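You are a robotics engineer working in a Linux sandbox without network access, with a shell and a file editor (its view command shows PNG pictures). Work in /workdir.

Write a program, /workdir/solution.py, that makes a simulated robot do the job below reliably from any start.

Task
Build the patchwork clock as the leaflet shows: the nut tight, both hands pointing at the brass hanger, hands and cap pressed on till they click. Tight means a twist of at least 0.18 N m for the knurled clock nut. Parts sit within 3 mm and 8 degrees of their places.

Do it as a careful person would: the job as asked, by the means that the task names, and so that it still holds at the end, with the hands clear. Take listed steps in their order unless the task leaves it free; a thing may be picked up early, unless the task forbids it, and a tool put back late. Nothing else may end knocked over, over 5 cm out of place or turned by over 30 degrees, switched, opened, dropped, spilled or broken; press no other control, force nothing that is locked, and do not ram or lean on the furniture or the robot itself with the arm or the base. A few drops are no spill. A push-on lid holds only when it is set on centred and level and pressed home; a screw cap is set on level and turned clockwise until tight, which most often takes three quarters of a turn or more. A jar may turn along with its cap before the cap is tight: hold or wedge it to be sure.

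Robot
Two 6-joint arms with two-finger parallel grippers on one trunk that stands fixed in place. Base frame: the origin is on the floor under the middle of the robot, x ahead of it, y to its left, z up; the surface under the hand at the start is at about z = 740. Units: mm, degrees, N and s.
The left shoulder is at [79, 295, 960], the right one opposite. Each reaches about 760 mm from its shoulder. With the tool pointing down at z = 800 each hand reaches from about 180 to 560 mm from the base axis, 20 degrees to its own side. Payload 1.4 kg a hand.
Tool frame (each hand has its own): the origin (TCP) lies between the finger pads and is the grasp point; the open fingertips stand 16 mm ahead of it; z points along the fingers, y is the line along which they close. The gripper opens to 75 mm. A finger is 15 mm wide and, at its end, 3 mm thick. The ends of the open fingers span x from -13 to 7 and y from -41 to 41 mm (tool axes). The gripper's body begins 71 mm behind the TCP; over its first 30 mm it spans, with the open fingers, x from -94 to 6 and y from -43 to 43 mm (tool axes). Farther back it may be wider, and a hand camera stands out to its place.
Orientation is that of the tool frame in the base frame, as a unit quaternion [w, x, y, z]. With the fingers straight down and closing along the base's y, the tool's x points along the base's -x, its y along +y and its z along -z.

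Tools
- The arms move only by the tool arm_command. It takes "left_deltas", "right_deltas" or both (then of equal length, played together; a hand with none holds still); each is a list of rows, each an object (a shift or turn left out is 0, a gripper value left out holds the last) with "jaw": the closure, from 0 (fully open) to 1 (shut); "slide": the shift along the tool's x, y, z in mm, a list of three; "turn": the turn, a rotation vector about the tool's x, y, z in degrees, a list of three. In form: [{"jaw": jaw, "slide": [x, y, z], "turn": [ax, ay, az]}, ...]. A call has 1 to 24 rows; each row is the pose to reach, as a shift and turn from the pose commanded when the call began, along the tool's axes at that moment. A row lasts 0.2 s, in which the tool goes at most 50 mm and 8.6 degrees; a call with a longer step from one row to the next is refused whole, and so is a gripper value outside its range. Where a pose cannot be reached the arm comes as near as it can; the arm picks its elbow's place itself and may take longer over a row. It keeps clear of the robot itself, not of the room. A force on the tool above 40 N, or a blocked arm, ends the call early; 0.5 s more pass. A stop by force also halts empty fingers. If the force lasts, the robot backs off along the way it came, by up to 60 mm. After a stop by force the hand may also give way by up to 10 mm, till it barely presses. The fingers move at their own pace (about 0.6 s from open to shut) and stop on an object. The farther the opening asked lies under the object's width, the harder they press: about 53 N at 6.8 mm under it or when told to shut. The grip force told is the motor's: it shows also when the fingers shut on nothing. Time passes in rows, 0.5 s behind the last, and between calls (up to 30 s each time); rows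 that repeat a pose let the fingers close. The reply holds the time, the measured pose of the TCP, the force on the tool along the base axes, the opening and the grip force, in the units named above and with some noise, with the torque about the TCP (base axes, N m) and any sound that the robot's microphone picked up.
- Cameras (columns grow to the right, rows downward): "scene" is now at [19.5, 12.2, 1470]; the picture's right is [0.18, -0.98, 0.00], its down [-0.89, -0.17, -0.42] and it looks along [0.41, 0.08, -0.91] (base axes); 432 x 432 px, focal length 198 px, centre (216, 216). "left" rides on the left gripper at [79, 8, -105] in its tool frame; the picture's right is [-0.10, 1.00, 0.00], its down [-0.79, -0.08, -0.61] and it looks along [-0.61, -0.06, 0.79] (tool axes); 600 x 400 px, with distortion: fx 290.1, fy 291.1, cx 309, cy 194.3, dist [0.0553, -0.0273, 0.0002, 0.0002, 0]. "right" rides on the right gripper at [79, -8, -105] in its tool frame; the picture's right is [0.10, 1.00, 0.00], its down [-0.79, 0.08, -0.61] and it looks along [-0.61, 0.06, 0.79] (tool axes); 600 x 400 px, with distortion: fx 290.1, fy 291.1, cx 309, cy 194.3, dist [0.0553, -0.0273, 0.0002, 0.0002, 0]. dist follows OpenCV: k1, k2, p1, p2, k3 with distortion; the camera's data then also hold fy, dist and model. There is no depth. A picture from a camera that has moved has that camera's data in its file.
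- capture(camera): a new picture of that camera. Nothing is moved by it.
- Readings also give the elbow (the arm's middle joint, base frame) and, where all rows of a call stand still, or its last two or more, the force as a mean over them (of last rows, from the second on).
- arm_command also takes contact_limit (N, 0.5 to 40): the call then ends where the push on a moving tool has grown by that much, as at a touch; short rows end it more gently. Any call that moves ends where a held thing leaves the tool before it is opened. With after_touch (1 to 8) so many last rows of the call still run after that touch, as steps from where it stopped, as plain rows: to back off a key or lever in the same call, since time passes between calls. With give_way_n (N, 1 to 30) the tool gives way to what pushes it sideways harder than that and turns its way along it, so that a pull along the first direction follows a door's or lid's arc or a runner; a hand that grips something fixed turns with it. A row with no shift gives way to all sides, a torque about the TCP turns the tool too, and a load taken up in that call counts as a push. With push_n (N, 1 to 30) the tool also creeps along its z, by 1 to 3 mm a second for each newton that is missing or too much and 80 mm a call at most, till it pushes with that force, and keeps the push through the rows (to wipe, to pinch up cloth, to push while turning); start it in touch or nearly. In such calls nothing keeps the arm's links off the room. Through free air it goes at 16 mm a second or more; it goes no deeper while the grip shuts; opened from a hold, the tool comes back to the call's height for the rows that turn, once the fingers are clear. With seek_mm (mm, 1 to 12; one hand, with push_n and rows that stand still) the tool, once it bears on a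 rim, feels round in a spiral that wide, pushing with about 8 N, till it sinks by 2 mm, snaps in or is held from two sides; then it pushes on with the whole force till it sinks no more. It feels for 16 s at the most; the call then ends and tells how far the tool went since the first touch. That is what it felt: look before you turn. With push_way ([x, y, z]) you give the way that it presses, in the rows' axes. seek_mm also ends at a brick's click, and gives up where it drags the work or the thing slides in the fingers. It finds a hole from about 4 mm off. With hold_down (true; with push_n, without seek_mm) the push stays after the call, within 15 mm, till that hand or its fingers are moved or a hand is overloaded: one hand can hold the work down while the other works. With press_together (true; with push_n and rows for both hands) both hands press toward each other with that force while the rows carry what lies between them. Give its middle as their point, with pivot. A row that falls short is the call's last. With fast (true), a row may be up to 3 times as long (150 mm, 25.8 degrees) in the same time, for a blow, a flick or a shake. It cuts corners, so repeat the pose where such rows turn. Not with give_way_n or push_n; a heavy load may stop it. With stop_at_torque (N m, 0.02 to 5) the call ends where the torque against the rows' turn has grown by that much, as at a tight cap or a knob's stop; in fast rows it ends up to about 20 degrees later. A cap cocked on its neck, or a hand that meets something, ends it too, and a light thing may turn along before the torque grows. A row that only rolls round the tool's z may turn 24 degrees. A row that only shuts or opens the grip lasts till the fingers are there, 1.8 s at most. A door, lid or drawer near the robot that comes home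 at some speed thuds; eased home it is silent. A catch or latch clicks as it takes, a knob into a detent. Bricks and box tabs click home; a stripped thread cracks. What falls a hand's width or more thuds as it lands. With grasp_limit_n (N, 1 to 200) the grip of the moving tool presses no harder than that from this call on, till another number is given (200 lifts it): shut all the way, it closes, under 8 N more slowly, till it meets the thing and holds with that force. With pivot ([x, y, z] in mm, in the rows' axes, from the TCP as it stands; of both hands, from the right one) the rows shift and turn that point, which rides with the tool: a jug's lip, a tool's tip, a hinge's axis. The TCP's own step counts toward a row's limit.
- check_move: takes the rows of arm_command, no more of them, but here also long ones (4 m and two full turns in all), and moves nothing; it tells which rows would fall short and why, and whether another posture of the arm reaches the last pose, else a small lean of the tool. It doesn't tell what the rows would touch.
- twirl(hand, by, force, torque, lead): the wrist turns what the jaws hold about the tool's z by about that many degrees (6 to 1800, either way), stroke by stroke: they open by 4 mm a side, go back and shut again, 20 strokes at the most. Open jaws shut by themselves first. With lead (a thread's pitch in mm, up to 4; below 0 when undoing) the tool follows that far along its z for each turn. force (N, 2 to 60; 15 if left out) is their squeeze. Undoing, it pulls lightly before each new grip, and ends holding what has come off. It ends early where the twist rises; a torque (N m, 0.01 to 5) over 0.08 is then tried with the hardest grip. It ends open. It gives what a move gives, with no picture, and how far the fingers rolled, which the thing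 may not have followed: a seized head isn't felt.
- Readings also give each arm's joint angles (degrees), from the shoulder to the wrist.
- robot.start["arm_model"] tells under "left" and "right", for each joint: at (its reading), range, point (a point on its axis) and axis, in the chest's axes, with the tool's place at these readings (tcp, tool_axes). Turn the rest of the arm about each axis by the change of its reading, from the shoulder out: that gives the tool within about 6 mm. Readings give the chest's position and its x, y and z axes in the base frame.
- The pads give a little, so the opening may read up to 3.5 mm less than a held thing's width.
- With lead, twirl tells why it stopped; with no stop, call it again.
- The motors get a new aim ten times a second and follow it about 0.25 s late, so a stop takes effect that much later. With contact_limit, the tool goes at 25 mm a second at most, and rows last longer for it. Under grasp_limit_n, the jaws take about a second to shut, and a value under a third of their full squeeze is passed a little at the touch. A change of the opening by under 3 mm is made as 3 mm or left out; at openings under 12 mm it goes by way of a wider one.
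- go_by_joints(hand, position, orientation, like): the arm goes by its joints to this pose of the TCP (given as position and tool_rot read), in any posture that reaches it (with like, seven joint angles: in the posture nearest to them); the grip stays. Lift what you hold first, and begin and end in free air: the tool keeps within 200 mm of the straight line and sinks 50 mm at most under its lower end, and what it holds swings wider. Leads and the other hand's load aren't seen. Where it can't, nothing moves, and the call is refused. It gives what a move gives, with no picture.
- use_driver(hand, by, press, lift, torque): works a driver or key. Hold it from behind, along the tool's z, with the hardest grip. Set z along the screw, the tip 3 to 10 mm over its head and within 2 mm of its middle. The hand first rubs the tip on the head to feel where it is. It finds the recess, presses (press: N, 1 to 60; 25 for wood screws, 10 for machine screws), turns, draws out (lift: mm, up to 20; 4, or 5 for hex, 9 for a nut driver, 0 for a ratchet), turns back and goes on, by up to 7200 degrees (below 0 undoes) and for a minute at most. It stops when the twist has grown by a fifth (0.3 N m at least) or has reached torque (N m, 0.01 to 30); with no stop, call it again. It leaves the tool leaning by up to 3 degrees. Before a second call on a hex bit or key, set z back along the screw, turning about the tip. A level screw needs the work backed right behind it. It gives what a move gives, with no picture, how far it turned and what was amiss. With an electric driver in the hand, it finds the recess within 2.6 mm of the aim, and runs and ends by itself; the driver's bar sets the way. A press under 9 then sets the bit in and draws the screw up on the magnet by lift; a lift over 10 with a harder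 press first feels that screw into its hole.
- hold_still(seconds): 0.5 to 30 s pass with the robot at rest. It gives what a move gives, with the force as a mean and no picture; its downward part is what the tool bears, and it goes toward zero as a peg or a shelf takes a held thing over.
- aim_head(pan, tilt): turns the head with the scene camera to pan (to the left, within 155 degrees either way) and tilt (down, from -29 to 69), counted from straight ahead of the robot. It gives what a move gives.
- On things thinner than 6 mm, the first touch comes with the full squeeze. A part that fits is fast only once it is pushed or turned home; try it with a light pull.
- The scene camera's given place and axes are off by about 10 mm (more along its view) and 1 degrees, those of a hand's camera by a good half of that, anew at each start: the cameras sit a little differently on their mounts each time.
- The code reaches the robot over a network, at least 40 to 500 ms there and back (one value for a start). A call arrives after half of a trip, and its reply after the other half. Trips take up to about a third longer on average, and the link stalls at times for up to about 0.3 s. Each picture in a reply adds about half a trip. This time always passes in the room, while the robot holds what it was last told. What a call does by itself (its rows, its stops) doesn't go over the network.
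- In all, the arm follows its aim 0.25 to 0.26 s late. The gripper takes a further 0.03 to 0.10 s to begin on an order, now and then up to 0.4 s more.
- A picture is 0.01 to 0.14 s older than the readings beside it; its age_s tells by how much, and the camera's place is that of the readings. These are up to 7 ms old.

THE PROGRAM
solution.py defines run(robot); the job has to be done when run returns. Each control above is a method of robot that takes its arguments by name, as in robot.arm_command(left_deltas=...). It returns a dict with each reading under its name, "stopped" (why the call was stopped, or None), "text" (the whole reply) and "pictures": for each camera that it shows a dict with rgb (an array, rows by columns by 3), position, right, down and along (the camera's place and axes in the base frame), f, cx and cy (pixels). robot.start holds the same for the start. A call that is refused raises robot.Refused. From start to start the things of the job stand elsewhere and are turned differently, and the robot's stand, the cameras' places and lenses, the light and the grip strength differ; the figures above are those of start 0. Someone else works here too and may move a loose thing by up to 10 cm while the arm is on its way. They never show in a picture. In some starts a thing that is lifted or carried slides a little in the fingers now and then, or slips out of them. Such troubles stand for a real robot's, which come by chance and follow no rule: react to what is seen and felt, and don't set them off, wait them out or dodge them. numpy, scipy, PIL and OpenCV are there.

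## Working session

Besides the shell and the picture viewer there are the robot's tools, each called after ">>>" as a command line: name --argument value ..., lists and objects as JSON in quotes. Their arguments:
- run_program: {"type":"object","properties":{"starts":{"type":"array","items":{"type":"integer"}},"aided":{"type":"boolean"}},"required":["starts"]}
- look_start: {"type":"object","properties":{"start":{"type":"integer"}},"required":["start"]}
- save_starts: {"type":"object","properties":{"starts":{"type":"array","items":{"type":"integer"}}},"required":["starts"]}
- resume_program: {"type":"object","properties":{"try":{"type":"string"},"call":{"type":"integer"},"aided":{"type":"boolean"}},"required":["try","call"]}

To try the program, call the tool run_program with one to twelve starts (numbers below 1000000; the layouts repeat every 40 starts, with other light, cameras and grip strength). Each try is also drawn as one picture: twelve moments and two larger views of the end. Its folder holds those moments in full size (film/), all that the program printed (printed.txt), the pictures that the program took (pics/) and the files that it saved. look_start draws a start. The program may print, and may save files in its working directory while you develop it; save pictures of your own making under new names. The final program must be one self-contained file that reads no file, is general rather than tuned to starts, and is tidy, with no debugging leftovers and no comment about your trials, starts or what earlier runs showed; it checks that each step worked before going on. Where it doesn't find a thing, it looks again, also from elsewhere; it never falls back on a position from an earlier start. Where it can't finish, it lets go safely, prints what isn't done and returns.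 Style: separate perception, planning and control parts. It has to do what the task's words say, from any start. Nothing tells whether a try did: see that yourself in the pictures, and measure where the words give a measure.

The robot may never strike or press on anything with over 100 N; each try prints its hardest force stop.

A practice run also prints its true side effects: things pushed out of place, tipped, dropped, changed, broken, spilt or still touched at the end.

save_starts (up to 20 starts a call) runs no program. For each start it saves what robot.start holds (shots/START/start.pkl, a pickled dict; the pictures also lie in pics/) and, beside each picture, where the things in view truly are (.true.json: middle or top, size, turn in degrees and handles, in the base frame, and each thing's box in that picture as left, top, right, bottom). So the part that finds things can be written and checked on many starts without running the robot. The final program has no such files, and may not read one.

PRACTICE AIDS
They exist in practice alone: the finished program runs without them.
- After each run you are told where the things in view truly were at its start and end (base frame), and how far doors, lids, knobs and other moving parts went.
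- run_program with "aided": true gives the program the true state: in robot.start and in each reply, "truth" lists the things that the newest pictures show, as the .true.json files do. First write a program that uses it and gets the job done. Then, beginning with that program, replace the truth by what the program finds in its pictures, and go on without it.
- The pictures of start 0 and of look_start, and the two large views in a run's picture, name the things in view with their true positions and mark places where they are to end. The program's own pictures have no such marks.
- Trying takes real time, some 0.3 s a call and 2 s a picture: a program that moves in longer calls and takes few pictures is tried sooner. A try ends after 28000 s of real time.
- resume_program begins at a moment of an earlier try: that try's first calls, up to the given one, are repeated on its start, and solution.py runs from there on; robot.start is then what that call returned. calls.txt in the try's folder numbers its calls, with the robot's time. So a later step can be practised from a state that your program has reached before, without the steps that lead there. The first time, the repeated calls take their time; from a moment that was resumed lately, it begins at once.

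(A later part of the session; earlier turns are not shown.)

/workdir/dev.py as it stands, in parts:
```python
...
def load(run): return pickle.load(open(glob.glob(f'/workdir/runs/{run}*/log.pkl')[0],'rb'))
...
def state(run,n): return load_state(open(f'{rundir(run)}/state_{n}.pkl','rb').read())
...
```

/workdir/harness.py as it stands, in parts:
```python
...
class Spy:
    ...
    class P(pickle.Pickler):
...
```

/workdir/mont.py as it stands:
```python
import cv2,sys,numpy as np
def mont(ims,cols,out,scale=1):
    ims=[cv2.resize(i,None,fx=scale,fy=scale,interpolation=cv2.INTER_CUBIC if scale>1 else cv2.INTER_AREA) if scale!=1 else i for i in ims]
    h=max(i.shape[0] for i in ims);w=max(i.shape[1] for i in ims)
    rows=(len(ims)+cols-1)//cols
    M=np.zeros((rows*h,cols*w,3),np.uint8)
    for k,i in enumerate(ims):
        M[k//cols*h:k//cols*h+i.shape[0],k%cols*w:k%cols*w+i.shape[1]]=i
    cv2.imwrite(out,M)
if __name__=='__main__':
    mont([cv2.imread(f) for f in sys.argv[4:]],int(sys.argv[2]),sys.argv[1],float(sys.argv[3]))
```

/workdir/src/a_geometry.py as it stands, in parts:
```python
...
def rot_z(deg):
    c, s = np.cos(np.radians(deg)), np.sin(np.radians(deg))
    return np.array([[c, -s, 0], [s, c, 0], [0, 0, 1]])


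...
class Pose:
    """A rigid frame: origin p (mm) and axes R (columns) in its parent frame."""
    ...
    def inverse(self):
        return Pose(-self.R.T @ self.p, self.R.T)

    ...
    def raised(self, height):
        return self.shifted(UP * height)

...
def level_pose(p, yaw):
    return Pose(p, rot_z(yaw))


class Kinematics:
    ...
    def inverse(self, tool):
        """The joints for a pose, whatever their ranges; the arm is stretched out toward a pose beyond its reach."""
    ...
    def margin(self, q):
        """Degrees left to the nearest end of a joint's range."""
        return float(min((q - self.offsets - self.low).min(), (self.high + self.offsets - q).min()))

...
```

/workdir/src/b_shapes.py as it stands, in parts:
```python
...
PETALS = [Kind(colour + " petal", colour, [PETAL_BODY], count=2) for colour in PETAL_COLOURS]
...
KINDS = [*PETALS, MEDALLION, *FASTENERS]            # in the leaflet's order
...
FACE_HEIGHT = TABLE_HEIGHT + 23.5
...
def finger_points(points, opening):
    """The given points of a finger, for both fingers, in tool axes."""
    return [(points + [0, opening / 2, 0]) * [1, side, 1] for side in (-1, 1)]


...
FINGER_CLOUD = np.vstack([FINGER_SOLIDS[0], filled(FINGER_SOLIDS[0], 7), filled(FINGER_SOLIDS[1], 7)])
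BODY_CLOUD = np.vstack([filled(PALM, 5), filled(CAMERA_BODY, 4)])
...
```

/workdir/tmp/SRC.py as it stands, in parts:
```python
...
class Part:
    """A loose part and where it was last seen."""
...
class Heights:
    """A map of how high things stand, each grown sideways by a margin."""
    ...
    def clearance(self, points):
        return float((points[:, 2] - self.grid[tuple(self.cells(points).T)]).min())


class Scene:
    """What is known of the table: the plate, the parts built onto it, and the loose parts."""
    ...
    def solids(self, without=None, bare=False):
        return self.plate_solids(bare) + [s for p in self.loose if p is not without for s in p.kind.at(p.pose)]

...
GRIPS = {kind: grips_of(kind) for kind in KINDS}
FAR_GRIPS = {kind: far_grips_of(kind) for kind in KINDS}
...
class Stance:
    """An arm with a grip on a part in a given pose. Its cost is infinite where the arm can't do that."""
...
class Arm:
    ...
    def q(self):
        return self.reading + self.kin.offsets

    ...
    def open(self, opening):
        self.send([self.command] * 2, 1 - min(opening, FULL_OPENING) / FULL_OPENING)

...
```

```bash
cd /workdir; sed -n 1,380p src/f_task.py
```

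```text
# ======================================================================== the job


class Hold:
    """A part in the fingers: its pose on the tool, and how surely its height there is known."""

    def __init__(self, arm, part, grip, pose, height_spread):
        self.arm, self.part, self.kind, self.grip = arm, part, part.kind, grip
        self.pose = self.expected = pose
        self.height_spread, self.width, self.agreement = height_spread, arm.opening, 0.0

    @property
    def is_empty(self):
        return self.arm.opening < 0.55 * self.width

    @property
    def where(self):
        return self.arm.tool @ self.pose

    def tool_for(self, pose):
        return pose @ self.pose.inverse()

    def correct_height(self, error):
        """Takes a height found by touch. The camera can only have erred along its line of sight."""
        sight = self.pose.p - self.arm.mount.p
        self.pose = self.expected = self.pose.shifted(sight * error / (self.arm.tool.R[2] @ sight))
        self.height_spread = 0.25

    def fit(self, view, behind, start, spread, reaches):
        start = view.tool @ start
        closing, up = view.tool.R[:, 1], start.R[:, 2]
        axes = nearest_rotation(np.column_stack([np.cross(closing, up), closing, up]))
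        return fit_part(view, self.kind, start, spread, behind, reaches, axes)

    def measure(self, view, behind=()):
        """Refits the part in the fingers, allowing for its having slid; behind: solids that may hide some of it."""
        spin = 0.1 if self.kind.is_round else 4
        fit = self.fit(view, behind, self.expected, [1.5, 0.6, self.height_spread, 0.7, 1.5, spin], (4, 3, 2))
        if fit.agreement < max(0.8 * self.agreement, 0.5):
            starts = [Pose([x, 0, z]) @ self.pose for x in (-5, 0, 5) for z in (0, 5)]
            slid = max((self.fit(view, behind, start, [4, 0.6, 3, 2, 8, 2 * spin], (9, 5, 3, 2)) for start in starts),
                       key=lambda f: f.agreement)
            if slid.agreement > fit.agreement + 0.1:
                fit, self.expected, self.height_spread = slid, view.tool.inverse() @ slid.pose, 1.5
        if fit.agreement < 0.35:
            raise Trouble(f"the {self.kind.name} does not show in the fingers")
        self.pose, self.agreement = view.tool.inverse() @ fit.pose, max(fit.agreement, 0.9 * self.agreement)


class Builder:
    """Builds the clock step by step, checking each step in the hand cameras' pictures."""

    NUT_PRESS = 14.0                    # N; pressed down so hard, the plate does not turn along with the nut
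    NUT_TWIST = 0.3                     # N m, well over what counts as tight
    GRIPPED_PUSH = 23                   # N; pushed harder, a part would slide in the fingers
    FINGERTIP_PUSH = 38
    TURNS = 9                           # the most that are spent on one part
    STROKES = 24                        # the most that are made in search of a seat's mouth

    def __init__(self, robot):
        self.arms = [Arm(robot, side) for side in ("left", "right")]
        self.scene = Scene()
        self.hold = None
        self.haven = None               # where the held part can be put back
        self.last_seen = None           # where to begin looking for a part that has gone missing

    # ---------------------------------------------------------------- moving about

    def travel(self, arm, tool, opening=None):
        load = [filled(self.hold.pose(s), 3) for s in self.hold.kind.solids] if self.hold else []
        if not arm.in_step:
            arm.get_in_step()
        jaw = None if opening is None else 1 - opening / FULL_OPENING
        arm.follow(air_path(self.scene, arm, tool, load), jaw=jaw)

    def park(self, arm):
        home = Pose([250, -380 * arm.kin.sign, 930], TOOL_DOWN)
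        if np.linalg.norm(arm.tool.p - home.p) > 25:
            self.travel(arm, home, FULL_OPENING)

    def use(self, arm):
        for other in self.arms:
            if other is not arm:
                self.park(other)

    # ---------------------------------------------------------------- finding things

    def look_at(self, arm, target, distance):
        poses = view_poses(self.scene, arm, np.array(target, float), distance, 860)
        if not poses:
            return None
        self.use(arm)
        self.travel(arm, poses[0][0], FULL_OPENING)
        return arm.look()

    def sweep(self, arm, shift=0.0):
        """Pictures of this arm's half of the table."""
        targets = [(x, 420) for x in (220, 350, 490, 660)] + [(x, 120) for x in (660, 490, 350, 220)]
        views = [self.look_at(arm, [x + shift, -arm.kin.sign * (y + shift), TABLE_HEIGHT], max(340, x - 200))
                 for x, y in targets]
        return [view for view in views if view]

    def take_stock(self):
        """Looks over the table, calibrates both arms on the plate and lists the parts."""
        scene, views = self.scene, {}
        for arm in self.arms:
            views[arm] = self.sweep(arm)
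            arm.white = np.median([table_colour(view.raw) for view in views[arm]], axis=0)
            arm.mount = fit_fingers(views[arm][:3], arm.mount)
            views[arm] = [View(v.picture, v.reading, v.tool, arm.mount, v.opening, arm.white) for v in views[arm]]
        for _ in range(3):
            if self.calibrate(views):
                break
            views = {arm: self.sweep(arm, 45) for arm in self.arms}
        else:
            raise Trouble("the plate is nowhere to be seen")
        self.list_parts([view for arm in self.arms for view in views[arm]], KINDS)
        scene.spread = np.float32([part.pose.p[:2] for part in scene.loose] + list(scene.plate(PLATE_DISC)[:, :2]))

    def calibrate(self, views):
        """Finds the plate in each arm's pictures and adds more of it; tells whether these agree on the arms' errors.

        The arm that looks first also looks last, so that it shows if the plate is moved in between.
        """
        scene, shots, sightings = self.scene, [], []
        found = [find_plate(view, [450, 0], 320) for arm in self.arms for view in views[arm]]
        if not any(found):
            return False
        scene.plate = max(filter(None, found), key=lambda fit: fit.points).pose
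        for arm in self.arms[::-1]:
            poses = [pose for distance in (260, 330, 420, 500)
                     for pose in view_poses(scene, arm, scene.level_plate.p, distance, 870)[:25]]
            shots += [(arm, tool) for tool in varied(poses, 6, lambda tool, q: q * [2, 1, 1, 1, 1.5, 0.5])]
        for arm, tool in shots + shots[2:3]:
            self.use(arm)
            self.travel(arm, tool)
            views[arm].append(arm.look())
        for arm, view in ((arm, view) for arm in self.arms for view in views[arm]):
            fit = find_plate(view, scene.plate.p, 130)
            if fit and fit.agreement > 0.6 and fit.visible > 0.5:
                fit.pose = nearest_hour(fit.pose, scene.plate.yaw)
                sightings.append((arm, view, fit))
        offsets, plate, agreeing = calibrate(self.arms, sightings)
        if (len(agreeing) < len(sightings) - 1 or abs(offsets).max() > 6
                or any(sum(arm is seen_by for seen_by, _, _ in agreeing) < 4 for arm in self.arms)
                or any(view is views[self.arms[-1]][-1] for _, view, _ in set(sightings) - set(agreeing))):
            return False
        hanger = sum(hanger_votes(view, fit.pose) for _, view, fit in agreeing).argmax()
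        scene.plate = plate @ Pose(R=PETAL_SEATS[hanger].R)
        for arm, found in zip(self.arms, offsets):
            arm.kin.offsets = found
            for view in views[arm]:
                view.place(arm.kin.forward(view.reading + found), arm.mount)
        return True

    def list_parts(self, views, kinds):
        """Adds the likeliest sightings of these kinds to the loose parts, as many as are missing."""
        scene = self.scene
        for kind, pose in gather_sightings(views, kinds, scene.level_plate, scene.plate_solids()):
            if scene.missing(kind) and all(flat_distance(pose.p, part.pose.p) > 20 for part in scene.loose):
                scene.loose.append(Part(kind, pose))

    def look_around(self, target, count=3):
        """Pictures of a place from several sides."""
        for arm in sorted(self.arms, key=lambda arm: flat_distance(arm.kin.base, target)):
            poses = [pose for distance in (270, 340, 430)
                     for pose in view_poses(self.scene, arm, target, distance, 860)[:30]]
            if len(poses) > 3:
                self.use(arm)
                views = []
                for tool in varied(poses, count, lambda tool, q: tool.R @ SIGHT_LINE):
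                    self.travel(arm, tool, FULL_OPENING)
                    views.append(arm.look())
                return views
        return []

    def inspect(self, kind, place):
        """Looks closely around a place for missing parts of a kind, however they lie."""
        scene, views = self.scene, self.look_around(place)
        for pose in find_strays(views, kind, scene.alike(kind))[:scene.missing(kind)]:
            pose = right_side_up(views, kind, pose, UP if self.last_seen is None else self.last_seen.R[:, 2])
            if pose.tilt < 20 and pose(kind.middle)[2] < TABLE_HEIGHT + kind.height / 2 + 3.5:
                pose = level_pose([*pose.p[:2], TABLE_HEIGHT], pose.yaw)
            seats = [seat for seat in scene.free_seats(kind) if np.linalg.norm(scene.plate(seat.p) - pose.p) < 7
                     and self.shows_seated(self.plate_sightings(views), kind, seat)]
            if seats:
                scene.built.append((kind, seats[0]))
            else:
                scene.loose.append(Part(kind, pose))
        self.list_parts(views, [kind])

    def search(self, kind):
        """Finds the missing parts of a kind: where something was last lost, on the plate, or anywhere else."""
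        scene = self.scene
        for place in (self.last_seen, scene.level_plate):
            if scene.missing(kind) and place is not None:
                self.inspect(kind, np.array([*place.p[:2], TABLE_HEIGHT + 15]))
        self.last_seen = None
        for shift, arm in itertools.product((0, 45), self.arms):
            if scene.missing(kind):
                views = self.sweep(arm, shift)
                self.list_parts(views, [kind])
                for pose in find_strays(views, kind, scene.alike(kind))[:3]:
                    if scene.missing(kind):
                        self.inspect(kind, pose.p)
        if not any(part.kind is kind for part in scene.loose) and scene.free_seats(kind):
            raise Trouble(f"the {kind.name} is nowhere to be seen")

    def review_plate(self):
        """Finds the plate anew and strikes off the parts that no longer sit on it."""
        scene = self.scene
        for _ in range(2):
            views = self.look_around(scene.level_plate.p)
            plate = plate_in_views(views, scene.plate, scene.built)
            if plate is None:
                continue
            before, scene.plate = scene.plate, plate
            if flat_distance(before.p, scene.plate.p) < 30:
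                sightings = self.plate_sightings(views)
                for kind, seat in scene.doubtful():
                    if sightings and not self.shows_seated(sightings, kind, seat) and kind not in scene.fast:
                        scene.built.remove((kind, seat))
                return
        raise Trouble("the plate is nowhere to be seen")

    def plate_sightings(self, views):
        """The pictures that show the plate, each with the plate's pose as seen in it."""
        scene = self.scene
        fits = [fit_plate(view, scene.level_plate, [5, 5, 4, 0.5, 0.5, 1.5], scene.built, (), (12, 6, 3, 2)) for view in views]
        return [(view, fit.pose) for view, fit in zip(views, fits) if fit.agreement > 0.5]

    def shows_seated(self, sightings, kind, seat):
        """Whether any of the sightings shows a part on its seat. Notes how well a hand points."""
        scene, skews = self.scene, []
        slack = 0 if kind.is_petal or kind in scene.fast else (FREE_DROPS[kind] - seat.p[2]) / 2
        for view, plate in sightings:
            pose = plate @ seat.raised(slack)
            seen = seated_pose(view, kind, pose, scene.screens(plate, kind, pose, view.camera.p))
            if seen is not None:
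                skews.append(wrap(seen.yaw - pose.yaw))
        if skews and kind.is_hand:
            scene.skews[kind] = float(np.median(skews))
        return bool(skews)

    def check_seat(self, arm, kind, seat):
        """Makes sure, from above a part that the arm has just left, that it sits in its place."""
        view = arm.look()
        self.sight_plate(view)
        if not self.shows_seated([(view, self.scene.plate)], kind, seat):
            raise Trouble(f"the {kind.name} does not seem to sit in its place")

    def sight_part(self, arm, part):
        """Finds a part from the pose in which the arm hovers over it."""
        view, known = arm.look(), part.pose
        self.last_seen = known
        if part.on_table:
            fits = find_parts(view, part.kind, TABLE_HEIGHT, lambda p: flat_distance(p, known.p) < 130)
            fits = [fit for fit in fits if all(flat_distance(fit.pose.p, other.pose.p) > 20
                                               for other in self.scene.loose if other is not part)]
        else:
            fits = [fit_part(view, part.kind, known, [6, 6, 2, 5, 5, 6], (), (10, 6, 3, 2))]
            fits = [fit for fit in fits if fit.agreement > 0.35]
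        if not fits:
            self.scene.loose.remove(part)
            raise Moved(f"the {part.kind.name} is no longer there")
        pose = min(fits, key=lambda fit: flat_distance(fit.pose.p, known.p)).pose
        if not part.on_table:
            part.pose, change = pose, known.step_to(pose)
            if np.linalg.norm(change[:3]) > 8 or np.linalg.norm(change[3:]) > 10:
                raise Moved(f"the {part.kind.name} has moved")
            return pose
        part.pose = level_pose([*pose.p[:2], TABLE_HEIGHT], known.yaw if part.kind.is_round else pose.yaw)
        if shows_slot(view, part.kind, part.kind.overturned(pose)) > 0.5:
            part.pose = part.kind.overturned(part.pose)
            raise Moved(f"the {part.kind.name} lies upside down")
        if flat_distance(pose.p, known.p) > 15 or abs(wrap(part.pose.yaw - known.yaw)) > 8:
            raise Moved(f"the {part.kind.name} has moved")
        return Pose(pose.p, part.pose.R)

    def sight_plate(self, view, near=False):
        """Refits the plate as this arm sees it now."""
        scene = self.scene
        others = self.hold.kind.at(view.tool @ self.hold.pose) if self.hold else []
        fits = []
        if near:
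            fits.append(fit_plate(view, scene.plate, [2, 2, 1.5, 0.3, 0.3, 0.5], scene.built, others, (5, 3, 2)))
        if not fits or fits[0].agreement < 0.7:
            fits.append(fit_plate(view, scene.level_plate, [5, 5, 4, 0.5, 0.5, 1.5], scene.built, others, (12, 6, 3, 2)))
        fit = max(fits, key=lambda fit: fit.agreement)
        if fit.agreement < 0.5 or fit.points < 40:
            raise Trouble("the plate is not where it was")
        scene.plate = fit.pose

    def observe(self, near=True):
        """One picture for both the held part and the plate."""
        hold, view = self.hold, self.hold.arm.look()
        self.sight_plate(view, near)
        hold.measure(view, self.scene.screens(self.scene.plate, hold.kind, hold.where, view.camera.p))

    # ---------------------------------------------------------------- taking up and setting down

    def straddle(self, arm, kind, pose, on_part, tips):
        """Lands the open fingertips on the table, centred on a small part, and gives that part's pose."""
        for _ in range(3):
            goal = (pose @ on_part).raised(-tips)(FINGERTIP)
            arm.poise(FINGERTIP, goal, (1.0, 5.0), 0.7)
            arm.sink(FINGERTIP, goal[2] - 4)
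            view = arm.look()
            table = arm.tool(np.vstack(finger_points(PAD_OUTLINE, arm.opening)))[:, 2].min()
            start = Pose(view.on_plane(view.project(pose.p), table)[0], pose.R)
            fit = fit_part(view, kind, start, [2, 2, 0.1, 0.3, 0.3, 0.1 if kind.is_round else 2], (), (5, 3, 2))
            pose = fit.pose if fit.agreement > 0.45 else start
            miss = arm.tool.inverse()((pose @ on_part).raised(-tips)(FINGERTIP))
            if abs(miss[0]) < 1.2:
                break
        return pose

    def pick(self, part, stance):
        arm, grip, kind = stance.arm, stance.grip, part.kind
        on_part = part.pose.inverse() @ stance.tool
        self.use(arm)
        self.travel(arm, stance.hover, grip.opening)
        pose = self.sight_part(arm, part)
        tool = pose @ on_part
        away = UP - tool.R[:, 1] * tool.R[2, 1]
        rise = np.vstack(kind.at(pose))[:, 2].max() + 6 - tool(PAD_OUTLINE)[:, 2].min()
        arm.line(tool.shifted(away * max(rise, kind.height + 4)), 7)
        fit = fit_part(arm.look(), kind, pose, [3, 3, kind.depth_spread, 0.3, 0.3, 0.1 if kind.is_round else 3], (), (8, 4, 2))
        if fit.visible > 0.5:
            if fit.agreement < (0.45 if part.on_table else 0.25):
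                raise Moved(f"the {kind.name} has moved")
            pose = fit.pose
        tool = pose @ on_part
        arm.line(tool.shifted(6 * away), 3)
        self.scene.loose.remove(part)
        by_touch = part.on_table and not kind.is_petal
        if by_touch:
            pose = self.straddle(arm, kind, pose, on_part, grip.tips)
        else:
            arm.poise(FINGERTIP, tool(FINGERTIP), (-1.0, 1.0), 1.0)
        arm.squeeze(20 if kind.is_petal or kind is MEDALLION else 200)
        if not grip.span - (5 if grip.exact else 22) < arm.opening < grip.span + (2 if grip.exact else 12):
            raise Trouble(f"the fingers missed the {kind.name}")
        held = arm.tool.inverse() @ pose
        held.p[1] = on_part.inverse().p[1]
        self.hold = Hold(arm, part, grip, held, 0.25 if by_touch else 1.0)
        if fit.visible > 0.8 and part.on_table and not by_touch:
            self.hold.measure(arm.look())
            self.hold.expected = self.hold.pose
        arm.rise(24, 1)

    def release(self, gap=8.0):
        hold, self.hold = self.hold, None
        self.last_seen = hold.where
        hold.arm.relax()
        hold.arm.open(hold.width + gap)
        hold.arm.rise(HOVER)

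    def set_down(self, pose, blindly=False):
        """Puts the held part on the table. Unless it was seen to sit well in the fingers, it must be found anew."""
        hold, arm = self.hold, self.hold.arm
        self.travel(arm, hold.tool_for(pose.raised(24)))
        if not blindly:
            hold.measure(arm.look())
        arm.line(hold.tool_for(pose.raised(5 if blindly else 3)))
        arm.sink(hold.pose.p, pose.p[2] - 5)
        if not blindly:
            self.scene.loose.append(Part(hold.kind, level_pose([*hold.where.p[:2], TABLE_HEIGHT], hold.where.yaw)))
        self.release(12)

    # ---------------------------------------------------------------- fitting parts

    def stroke(self, search, here, point):
        """Slides a point of the held part over what it rests on, to where the search for a mouth leads next."""
        hold, plate = self.hold, self.scene.plate
        handy = plate.R.T @ np.cross(UP, hold.where(point) - hold.arm.kin.base)
        shift = search.next_stroke(here, handy / np.linalg.norm(handy))
        hold.arm.drag(hold.pose(point), plate.R[:, :2] @ shift, search.pull)
```

```bash
cd /workdir; sed -n 381,740p src/f_task.py
```

```text
    def find_rib(self, mouth, slot):
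        """Rests the held petal on its rib and slides it to and fro, until its slot sinks over the rib."""
        hold, arm, scene = self.hold, self.hold.arm, self.scene
        search, tip, rim = Search(0.4, 2.0), hold.pose(slot), scene.plate(mouth(slot))[2]

        def offset():
            return scene.plate.inverse()(hold.where(slot)) - mouth(slot)

        arm.sink(tip, rim - 4)
        for _ in range(self.STROKES):
            if offset()[2] > -2.8:
                self.observe()
            here = offset()
            if here[2] > -1.4:
                rim = arm.tool(tip)[2] - here[2]
            elif arm.tool(tip)[2] < rim - 1.1:
                return
            self.stroke(search, here, slot)
        raise Trouble(f"the {hold.kind.name} does not go onto its rib")

    def fit_petal(self, seat, stance):
        hold, arm, scene = self.hold, self.hold.arm, self.scene
        held_seat = scene.level_plate.inverse() @ stance.pose
        slot = np.array([-6.8 if held_seat.tilt > 1 else 3.7, 0, 0])
        mouth = held_seat.raised(RIB_HEIGHT - held_seat(slot)[2])
        neighbours = [other for _, other in scene.built if flat_distance(other.p, seat.p) < 30]
        aside = sum((seat.p - other.p) / 20 + 2.5 * seat.R[:, 0] for other in neighbours)
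        self.travel(arm, hold.tool_for((scene.plate @ mouth.shifted(aside)).raised(18)))
        self.observe(near=False)
        arm.line(hold.tool_for(scene.plate @ mouth.shifted(aside).raised(2.5)), 4)
        self.find_rib(mouth, slot)
        arm.sink(hold.pose(slot), scene.plate(seat(slot))[2] - 3)
        self.release(6)
        scene.built.append((hold.kind, seat))
        self.check_seat(arm, hold.kind, seat)

    def aim_at_shaft(self, stance):
        """Brings the held part to just over the tip of the shaft."""
        hold, arm, scene = self.hold, self.hold.arm, self.scene
        turn = scene.level_plate.R.T @ stance.pose.R
        self.travel(arm, hold.tool_for(scene.plate @ Pose(UP * (SHAFT_HEIGHT + 17), turn)))
        self.observe(near=False)
        for height in (9, 3):
            arm.line(hold.tool_for(scene.plate @ Pose(UP * (SHAFT_HEIGHT + height), turn)), 3, free=height > 5)
            self.observe()

    def thread_on(self):
        """Takes the held part down over each step of the shaft that its hole fits; tells whether it stayed on it."""
        kind = self.hold.kind
        clearances = {top: kind.hole - radius for radius, top in SHAFT_STEPS if radius < kind.hole}
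        while True:
            rest = self.lower(centring=bool(clearances))
            level = min([*clearances, FREE_DROPS[kind]], key=lambda level: abs(level - rest))
            if level not in clearances:
                break
            self.pass_step(level, clearances[level])
            clearances = {top: clearance for top, clearance in clearances.items() if top < level}
        self.observe(near=False)
        return rest < level + 3 and flat_distance(self.hold.where.p, self.scene.plate(UP * rest)) < 3.5

    def lower(self, centring):
        """Takes the held part down along the shaft until it rests on something; gives its height over the plate."""
        hold, plate = self.hold, self.scene.plate
        while True:
            here = plate.inverse()(hold.where.p)
            shift = -6 * UP - centring * here * [1, 1, 0]
            hold.arm.line(hold.arm.tool.shifted(plate.R @ shift), 1.6, free=False)
            if self.height_held() > here[2] - 1.5:
                return self.height_held()

    def pass_step(self, top, clearance):
        """Slides the held part to and fro on a step of the shaft, until it sinks over that step."""
        hold, arm = self.hold, self.hold.arm
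        search, tip = Search(max(clearance, 0.35), 1.8), hold.pose.p
        rest = arm.tool(tip)[2]
        for _ in range(self.STROKES):
            self.observe()
            hold.correct_height(top - self.height_held())
            self.stroke(search, self.scene.plate.inverse()(hold.where.p) - UP * top, np.zeros(3))
            if arm.tool(tip)[2] < rest - 1.3:
                return
        raise Trouble(f"the {hold.kind.name} does not go onto the shaft")

    def fit_on_shaft(self, seat, stance):
        hold, arm, scene, kind = self.hold, self.hold.arm, self.scene, self.hold.kind
        arm.sounds = ""
        for _ in range(3):
            self.aim_at_shaft(stance)
            if self.thread_on() or arm.heard_click:
                break
            arm.rise(SHAFT_HEIGHT + 12 - self.height_held())
        else:
            raise Trouble(f"the {kind.name} does not go down the shaft")
        skew = wrap(hold.where.yaw - scene.plate.yaw)
        if kind.is_hand and abs(skew) > 2:
            arm.twist(hold.pose.p, -skew, 2)
        if kind is NUT:
            arm.twist(hold.pose.p, -40, 8)
        elif kind is not MEDALLION and self.push_till_click(arm, hold.pose.p, self.GRIPPED_PUSH):
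            scene.fast.add(kind)
        self.release()
        scene.built.append((kind, seat))
        self.check_seat(arm, kind, seat)

    @staticmethod
    def push_till_click(arm, point, most):
        """Presses a point of the tool down harder and harder, up to so many N; tells whether something clicked."""
        try:
            for force in range(5, most + 1, 3):
                if not arm.heard_click:
                    arm.press(point, -force * UP)
            arm.let_up(point)
        except Stopped:
            arm.get_in_step()
        return arm.heard_click

    def press_on(self, kind):
        """Presses a part that sits on the shaft home with both fingertips."""
        scene = self.scene
        stance = plan_press(scene, self.arms, kind)
        if stance is None:
            raise Trouble(f"the {kind.name} is out of reach")
        arm, start = stance.arm, scene.level_plate.inverse() @ stance.tool
        tips = stance.tool.inverse()(stance.pose(UP * kind.height))
        self.use(arm)
        self.travel(arm, (scene.plate @ start).raised(HOVER), stance.grip.span)
        self.sight_plate(arm.look())
        for height in (22, 8):
            arm.line((scene.plate @ start).raised(height), 3)
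            self.sight_plate(arm.look(), near=True)
            arm.poise(tips, scene.plate(start(tips)), (height - 3, height + 3), 0.8)
        arm.sink(tips, scene.plate(start(tips))[2] - 2)
        arm.sounds = ""
        clicked = self.push_till_click(arm, tips, self.FINGERTIP_PUSH)
        arm.rise(HOVER)
        if not clicked:
            raise Trouble(f"the {kind.name} does not click")
        scene.fast.add(kind)
        self.check_seat(arm, kind, SEATS[kind][0])

    def reach_down(self, stance, opening):
        """Takes the open fingers down to a stance at the shaft; gives that stance's tool pose on the plate."""
        arm, scene = stance.arm, self.scene
        on_plate = scene.level_plate.inverse() @ stance.tool
        self.use(arm)
        self.travel(arm, (scene.plate @ on_plate).raised(HOVER + 8), opening)
        self.sight_plate(arm.look())
        arm.line((scene.plate @ on_plate).raised(2), 4)
        return on_plate

    def grip_on_shaft(self, stance, force):
        """Centres the open fingers on the shaft and shuts them; gives the gripped thing's middle on the tool."""
        arm, scene = stance.arm, self.scene
        self.sight_plate(arm.look(), near=True)
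        place = scene.plate(UP * (stance.pose.p[2] - FACE_HEIGHT))
        arm.poise(stance.grip.tool.inverse().p, place, (-1.8, 1.8), 2.0)
        arm.squeeze(force)
        if abs(arm.opening - stance.grip.span + 1.2) > 3:
            raise Trouble("the fingers missed their hold at the shaft")
        return arm.tool.inverse()(place) * [1, 0, 1]

    @staticmethod
    def let_go(arm, opening, height=HOVER):
        arm.relax()
        arm.open(opening)
        arm.rise(height)

    def set_hand(self, kind):
        """Turns a hand on the shaft until it points at the hanger."""
        scene, seat = self.scene, SEATS[kind][0]
        found = seat_stances(scene, self.arms, kind, seat @ level_pose(UP, scene.skews[kind]))
        if not found:
            raise Trouble(f"the {kind.name} is out of reach")
        arm = found[0].arm
        self.reach_down(found[0], 32)
        middle = self.grip_on_shaft(found[0], 200)
        arm.press(middle, -10 * UP)
        arm.twist(middle, -scene.skews[kind], 10)
        self.let_go(arm, 32)
        self.check_seat(arm, kind, seat)

    def snug_up(self, arm, middle):
        """Turns the gripped nut on by a few degrees at a time; tells whether it resists as a tight one does."""
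        arm.press(middle, -self.NUT_PRESS * UP)
        for _ in range(5):
            if arm.kin.margin(arm.q) < 8:
                break
            arm.twist(middle, -7, self.NUT_PRESS)
            if arm.twist_felt > self.NUT_TWIST:
                return True
        return False

    def tighten(self):
        """Turns the nut stroke by stroke, pressing the plate onto the table, until it is tight."""
        scene = self.scene
        stance, stroke = plan_strokes(scene, self.arms)
        if stance is None:
            raise Trouble("the nut is out of reach")
        arm, start = stance.arm, self.reach_down(stance, 40)
        for _ in range(3000 // stroke):
            middle, first = self.grip_on_shaft(stance, 200), arm.tool
            arm.press(middle, -self.NUT_PRESS * UP)
            try:
                arm.twist(middle, -stroke, self.NUT_PRESS, stop_at_torque=0.2)
            except Stopped:
                arm.get_in_step()
                if self.snug_up(arm, middle):
                    break
            arm.relax()
            arm.open(40)
            back = (bearing(first.R[:, 1]) - bearing(arm.tool.R[:, 1]) + 60) % 360 - 60
            arm.twist(middle, back, shift=scene.plate(start(middle)) - arm.tool(middle))
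        else:
            raise Trouble("the nut does not go tight")
        scene.fast.add(NUT)
        self.let_go(arm, 40)

    def slide_plate(self, place):
        """Takes the plate by its middle and slides it over the table."""
        scene = self.scene
        stance = plan_slide(scene, self.arms, place)
        if stance is None:
            raise Trouble("the plate is out of reach")
        arm, span = stance.arm, stance.grip.span
        self.reach_down(stance, min(span + 26, FULL_OPENING))
        self.grip_on_shaft(stance, 30)
        held, shift = arm.tool.inverse() @ scene.plate, (place - scene.plate.p) * [1, 1, 0]
        arm.line(arm.tool.shifted(shift * (1 + 5 / np.linalg.norm(shift))), 4, free=False)
        scene.plate, scene.reserved = arm.tool @ held, []
        self.let_go(arm, span + 18, HOVER + 8)
        self.review_plate()

    def height_held(self):
        return (self.scene.plate.inverse() @ self.hold.where).p[2]

    def plan(self, kind, seats):
        """The best next carry that the robot's own body is not in the way of."""
        scene = self.scene
        while True:
            plan = plan_carry(scene, self.arms, [part for part in scene.loose if part.kind is kind], seats)
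            if plan is None:
                self.last_seen = next(part.pose for part in scene.loose if part.kind is kind)
                scene.loose = [part for part in scene.loose if part.kind is not kind]
                raise Trouble(f"the {kind.name} is out of reach")
            self.use(plan.start.arm)
            blocked = [s for s in (plan.start, plan.end) if s.cramp
                       and not s.arm.can_reach([s.hover, s.tool.raised(18), s.tool.shifted([-4, 0, -3])], s.grip.opening)]
            if not blocked:
                return plan
            scene.blocked += blocked

    def carry(self, kind):
        """Takes a part of this kind to its seat, or to a place from which that can be done."""
        if self.scene.missing(kind):
            self.search(kind)
            if not self.scene.free_seats(kind):
                return
        self.carry_out(self.plan(kind, self.scene.free_seats(kind)))

    def carry_out(self, plan):
        self.haven = plan.start.pose if plan.part.on_table else plan.end.pose
        self.scene.setbacks.append(plan.start)
        self.pick(plan.part, plan.start)
        self.scene.setbacks[-1] = plan.end
        if plan.seat is None:
            self.set_down(plan.end.pose, blindly=not plan.part.on_table or plan.end.pose.tilt > 1)
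        elif plan.part.kind.is_petal:
            self.fit_petal(plan.seat, plan.end)
        else:
            self.fit_on_shaft(plan.seat, plan.end)
        self.scene.setbacks.pop()

    def make_room(self):
        """Does one thing toward a better place for the plate, if it needs one; tells whether it did."""
        scene = self.scene
        place, in_the_way = plan_shift(scene, self.arms)
        if place is None:
            return False
        scene.reserved = [place]
        for part in in_the_way:
            plan = plan_righting(scene, part, pick_stances(scene, self.arms, part))
            if plan:
                self.carry_out(plan)
                return True
        self.slide_plate(place)
        return True

    def free_hands(self):
        """Backs both hands out of whatever they were doing; a part still held goes back onto the table."""
        for arm in self.arms:
            if not arm.in_step:
                arm.get_in_step()
            hold = self.hold if self.hold and self.hold.arm is arm else None
            if hold and not hold.is_empty:
                arm.rise(max(FACE_HEIGHT + SHAFT_HEIGHT + 8 - hold.where.p[2], 10) if not hold.kind.is_petal else 15)
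                self.set_down(self.haven, blindly=True)
            elif hold:
                self.last_seen, self.hold = hold.where, None
            if arm.tool(FINGERTIP)[2] < FACE_HEIGHT + SHAFT_HEIGHT + 10:
                if arm.opening < FULL_OPENING - 5:
                    arm.open(arm.opening + 6)
                arm.rise(HOVER)

    def work_on(self, kind):
        """Does the next thing toward finishing a step."""
        if self.scene.free_seats(kind):
            if not self.make_room():
                self.carry(kind)
        elif kind is NUT:
            self.tighten()
        elif kind not in self.scene.fast:
            self.press_on(kind)
        else:
            self.set_hand(kind)

    def build(self):
        """Works on the first unfinished step until all are done, sorting things out after each setback."""
        scene, turns, in_doubt = self.scene, dict.fromkeys(KINDS, 0), False
        while scene.unfinished():
            kind = scene.unfinished()[0]
            turns[kind] += 1
            if turns[kind] > self.TURNS * kind.count:
                raise Trouble(f"there is no headway with the {kind.name}")
            try:
                if in_doubt:
                    self.free_hands()
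                    self.review_plate()
                    in_doubt = False
                if scene.unfinished()[:1] == [kind]:
                    self.work_on(kind)
                in_doubt = kind.is_petal and MEDALLION in scene.unfinished()[:1]
            except Trouble as trouble:
                print(f"{trouble}; trying again")
                in_doubt = in_doubt or not isinstance(trouble, Moved)

    def withdraw(self):
        """Leaves both hands empty and clear of the work."""
        for _ in range(3):
            try:
                self.free_hands()
                for arm in self.arms:
                    self.park(arm)
                return
            except Trouble as trouble:
                print(trouble)


def run(robot):
    builder = Builder(robot)
    try:
        builder.take_stock()
        builder.build()
    except Trouble as trouble:
        print(f"stopping: {trouble}")
    builder.withdraw()
    left = builder.scene.unfinished()
    print("not done: " + ", ".join(kind.name for kind in left) if left else "the clock is built")
```

```bash
cd /workdir; cat tfar.py; cat dev.py; cat ed.py; python tfar.py | grep petal
```

```text
from dev import *
b=state('034_start0',73)
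for a in b.arms: a.kin.offsets=np.zeros(6)
for s in range(20):
    T={}
    for f in glob.glob(f'shots/{s}/**/*.true.json',recursive=True):
        J=json.load(open(f));J=J if isinstance(J,list) else J.get('things',J)
        for t in J: T[(t['name'],tuple(t['centre']))]=t
    sc=Scene();P=[t for t in T.values() if 'plate' in t['name']][0];y=P['yaw']+90
    sc.plate=level_pose([*(np.array(P['centre'][:2])-15*rot_z(y)[:2,0]),FACE_HEIGHT],y)
    for t in T.values():
        k=[k for k in KINDS if k.name.split()[0] in t['name'].split()]
        if k:
            k=k[0];pose=level_pose([*t['centre'][:2],740],t['yaw']+90)
            if k.is_hand: pose=pose@Pose([-(k.radius-9)/2,0,0])
            sc.loose.append(Part(k,pose))
    out=[]
    for p in sc.loose:
        st=pick_stances(sc,b.arms,p);r=min(flat_distance(p.pose.p,a.kin.base) for a in b.arms)
        if len(st)<4 or r>640: out.append((p.kind.name,p.pose.p[:2].round(),round(r),len(st)))
    print(s,len(sc.loose),sc.plate.p[:2].round(),out)
import glob,pickle,json,sys
_src=''.join(open(f).read() for f in sorted(glob.glob('/workdir/src/*.py')))
exec(compile(_src,'SRC','exec'))
open('/workdir/tmp/SRC.py','w').write(_src)
from mont import mont
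np.set_printoptions(precision=2,suppress=True,linewidth=200)
def rundir(run): return sorted(glob.glob(f'/workdir/runs/{run}*'),key=len)[0]
def load(run): return pickle.load(open(glob.glob(f'/workdir/runs/{run}*/log.pkl')[0],'rb'))
def draw(view,items,scale=3):
    im=cv2.resize(np.ascontiguousarray(view.raw[...,::-1]),None,fx=scale,fy=scale,interpolation=cv2.INTER_CUBIC)
    for solids,pose,col in items:
        for s in solids:
            u=(view.project(pose(s))+.5)*scale-.5
            cv2.polylines(im,[cv2.convexHull(np.round(np.clip(u,-9000,9000)*8).astype(np.int32))],True,col,1,cv2.LINE_AA,3)
    return im
def crop(im,view,p,w,h,scale=3):
    u=(view.project(p)*scale).astype(int);x=int(np.clip(u[0]-w//2,0,im.shape[1]-w));y=int(np.clip(u[1]-h//2,0,im.shape[0]-h));return im[y:y+h,x:x+w]
exec(open('/workdir/harness.py').read())
def replies(run):
    f=open(rundir(run)+'/replies.pkl','rb');out={}
    while True:
        try: n,name,kw,r=pickle.load(f)
        except EOFError: return out
        r['name'],r['kw']=name,kw
        if name=='capture': r={**{k:v for k,v in out[n-1].items() if k.startswith(('left','right'))},**r}
        out[n]=r
def state(run,n): return load_state(open(f'{rundir(run)}/state_{n}.pkl','rb').read())
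def view_of(arm,r):
    arm.note(r);p=dict(r['pictures'][arm.side]);p['rgb']=cv2.imdecode(p['rgb'],1)
    return View(p,arm.reading,arm.tool,arm.mount,arm.opening,arm.white)
import os,re as _re
def checkpoints(run): return sorted(int(_re.search(r'\d+',f)[0]) for f in os.listdir(rundir(run)) if f.startswith('state'))
def state_before(run,n): return state(run,max(c for c in checkpoints(run) if c<=n))
def sub(f,a,b,cnt=1):
    s=open(f).read();assert a in s,(f,a);open(f,'w').write(s.replace(a,b,cnt))
def between(f,a,b,new):
    s=open(f).read();i=s.index(a);j=s.index(b,i) if b else len(s);open(f,'w').write(s[:i]+new+s[j:])
A,B,C,D,E,F=['/workdir/src/'+n for n in ('a_geometry.py','b_shapes.py','c_perception.py','d_planning.py','e_control.py','f_task.py')]
3 15 [505. 154.] [('pink petal', array([ 681., -188.]), 631, 2)]
12 15 [465. 157.] [('blue petal', array([658.,  63.]), 643, 2)]
15 15 [530. 125.] [('yellow petal', array([695., -25.]), 692, 0), ('pink petal', array([692., 317.]), 632, 3)]
19 15 [499. 152.] [('pink petal', array([651., -26.]), 651, 1)]
```

```bash
cd /workdir; cat > tfar2.py <<'E'
from dev import *
b=state('034_start0',73)
for a in b.arms: a.kin.offsets=np.zeros(6)
s=15;T={}
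for f in glob.glob(f'shots/{s}/**/*.true.json',recursive=True):
    J=json.load(open(f));J=J if isinstance(J,list) else J.get('things',J)
    for t in J: T[(t['name'],tuple(t['centre']))]=t
for t in T.values(): print(t['name'],t['centre'],t['yaw'],t['size'])
t=[t for t in T.values() if 'yellow' in t['name'] and t['centre'][0]>680][0]
pose=level_pose([*t['centre'][:2],740],t['yaw']+90)
k=PETALS[1]
for arm in b.arms:
  out=[]
  for g in FAR_GRIPS[k]:
    tool=pose@g.tool;q=arm.kin.inverse(tool)
    out.append((arm.kin.margin(q),arm.kin.margin(arm.kin.inverse(tool.raised(15))),q.round(),g.span,tool.R[2,2]))
  out.sort(key=lambda o:-o[0])
  for o in out[:6]: print(arm.side,o)
print(json.dumps({k:v for k,v in pickle.load(open('shots/15/start.pkl','rb'))['arm_model']['right'].items()},default=str)[:1500])
E
python tfar2.py
```

```text
clock back plate [545.0, 125.0, 777.0] -90.0 [188.0, 218.0, 74.0]
red fabric petal [536.0, -337.0, 746.0] 44.0 [37.0, 59.0, 12.0]
green fabric petal [444.0, -274.0, 746.0] 56.0 [37.0, 59.0, 12.0]
blue fabric petal [564.0, 330.0, 746.0] 125.0 [37.0, 59.0, 12.0]
purple fabric petal [355.0, 98.0, 746.0] 15.0 [37.0, 59.0, 12.0]
pink fabric petal [524.0, -72.0, 746.0] -107.0 [37.0, 59.0, 12.0]
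red fabric petal [510.0, 504.0, 746.0] -142.0 [37.0, 59.0, 12.0]
yellow fabric petal [695.0, -25.0, 746.0] 113.0 [37.0, 59.0, 12.0]
green fabric petal [451.0, 291.0, 746.0] -123.0 [37.0, 59.0, 12.0]
blue fabric petal [591.0, -147.0, 746.0] -59.0 [37.0, 59.0, 12.0]
purple fabric petal [367.0, -8.0, 746.0] -102.0 [37.0, 59.0, 12.0]
pink fabric petal [692.0, 317.0, 746.0] 155.0 [37.0, 59.0, 12.0]
centre medallion [351.0, 392.0, 744.0] 86.0 [56.0, 56.0, 8.0]
knurled clock nut [372.0, 201.0, 744.0] -2.0 [25.0, 25.0, 8.0]
short hour hand [388.0, -98.0, 743.0] 160.0 [18.0, 59.0, 7.0]
long minute hand [513.0, -220.0, 743.0] 7.0 [18.0, 85.0, 7.0]
left (-15.983098216956591, -15.983098216956591, array([-33.,  88., -74.,  44.,  37., -45.]), 20.0, np.float64(-0.6819983600624985))
left (-15.983098216956591, -15.983098216956591, array([-33.,  88., -74.,  45.,  37., -45.]), 20.0, np.float64(-0.6819983600624985))
left (-15.983098216956591, -15.983098216956591, array([-32.,  89., -74.,  39.,  32., -36.]), 20.0, np.float64(-0.6819983600624985))
left (-15.983098216956591, -15.983098216956591, array([-32.,  89., -74.,  39.,  32., -36.]), 20.0, np.float64(-0.6819983600624985))
left (-15.983098216956591, -15.983098216956591, array([-33.,  88., -74.,  51.,  41., -55.]), 20.0, np.float64(-0.6819983600624985))
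left (-15.983098216956591, -15.983098216956591, array([-33.,  88., -74.,  51.,  41., -55.]), 20.0, np.float64(-0.6819983600624985))
right (10.760409273526435, 10.747077786731936, array([ 23.,  77., -47.,  14.,   1.,  -1.]), 36.3, np.float64(-0.6819983600624985))
right (10.708252168871475, 10.694617091085647, array([ 24.,  77., -47.,  14.,  -1.,   1.]), 36.3, np.float64(-0.6819983600624985))
right (9.853384995388517, 9.833115663779083, array([ 22.,  77., -48.,  14.,   6.,  -5.]), 36.3, np.float64(-0.6819983600624985))
right (9.609897204741678, 9.58760317265969, array([ 25.,  77., -48.,  15.,  -6.,   6.]), 36.3, np.float64(-0.6819983600624985))
right (6.969897692757577, 6.954723184574348, array([ 23.,  78., -51.,  16.,   1.,  -1.]), 36.3, np.float64(-0.6819983600624985))
right (6.9117576184022695, 6.896233934959966, array([ 24.,  79., -51.,  16.,  -1.,   1.]), 36.3, np.float64(-0.6819983600624985))
{"at": [-24.38, 6.35, 0.0, 94.4, 79.39, 90.39, -23.93], "range": [[-148.0, 173.0], [-88.0, 118.0], [0.0, 0.0], [2.0, 175.0], [-88.0, 88.0], [2.0, 178.0], [-118.0, 118.0]], "point": [[60.0, -300.0, -40.9], [78.2, -308.2, 0.0], [78.2, -308.2, 0.0], [104.8, -320.3, 262.4], [334.3, -424.3, 275.6], [370.1, -440.5, 201.5], [333.9, -424.4, 166.3]], "axis": [[0.0, 0.0, 1.0], [0.4128, 0.9108, 0.0], [0.0, 0.0, 0.0], [0.4128, 0.9108, 0.0], [0.4128, 0.9108, 0.0], [-0.9108, 0.4128, 0.0024], [-0.005, -0.0052, -1.0]], "slides": [false, false, false, false, false, false, false], "tcp": [289.3, -424.7, 35.6], "tool_axes": [[-1.0, 0.0078, 0.005], [0.0078, 1.0, -0.0053], [-0.005, -0.0052, -1.0]]}
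```

```bash
cd /workdir; cat >> tfar2.py <<'E'
print('---')
sc=Scene();P=[t for t in T.values() if 'plate' in t['name']][0];y=P['yaw']+90
sc.plate=level_pose([*(np.array(P['centre'][:2])-15*rot_z(y)[:2,0]),FACE_HEIGHT],y)
for t in T.values():
    k=[k for k in KINDS if k.name.split()[0] in t['name'].split()]
    if k:
        k=k[0];pose=level_pose([*t['centre'][:2],740],t['yaw']+90)
        if k.is_hand: pose=pose@Pose([-(k.radius-9)/2,0,0])
        sc.loose.append(Part(k,pose))
p=[p for p in sc.loose if p.kind is PETALS[1]][0]
H=Heights(sc.solids(without=p),0);H0=Heights([],0)
for g in FAR_GRIPS[p.kind]+GRIPS[p.kind]:
    s=Stance(sc,b.arms[1],p.kind,p.pose,g)
    if s.cost<np.inf:
        fingers=np.vstack(finger_points(FINGER_CLOUD,g.opening))
        print(g.lean,g.span,round(s.cost,1),H.clearance(s.tool(fingers)),H.clearance(s.tool(BODY_CLOUD)),H0.clearance(s.tool(fingers)),H0.clearance(s.tool(BODY_CLOUD)))
E
python tfar2.py | sed -n '/---/,$p'
```

```text
---
47 36.3 20.4 1.2933239691592462 -2.872686289816329 1.2933239691592462 9.127313710183671
47 36.3 19.9 1.2933239691592462 -2.872686289816329 1.2933239691592462 9.127313710183671
47 36.3 16.4 1.2933239691592462 -2.872686289816329 1.2933239691592462 9.127313710183671
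47 36.3 18.7 1.2933239691592462 -2.872686289816329 1.2933239691592462 9.127313710183671
47 36.3 15.3 1.2933239691592462 -2.872686289816329 1.2933239691592462 9.127313710183671
47 36.3 19.8 1.2933239691592462 -2.872686289816329 1.2933239691592462 9.127313710183671
47 36.3 19.7 1.2933239691592462 -2.872686289816329 1.2933239691592462 9.127313710183671
47 36.3 16.2 1.2933239691592462 -2.872686289816329 1.2933239691592462 9.127313710183671
47 36.3 18.8 1.2933239691592462 -2.872686289816329 1.2933239691592462 9.127313710183671
47 36.3 15.4 1.2933239691592462 -2.872686289816329 1.2933239691592462 9.127313710183671
```

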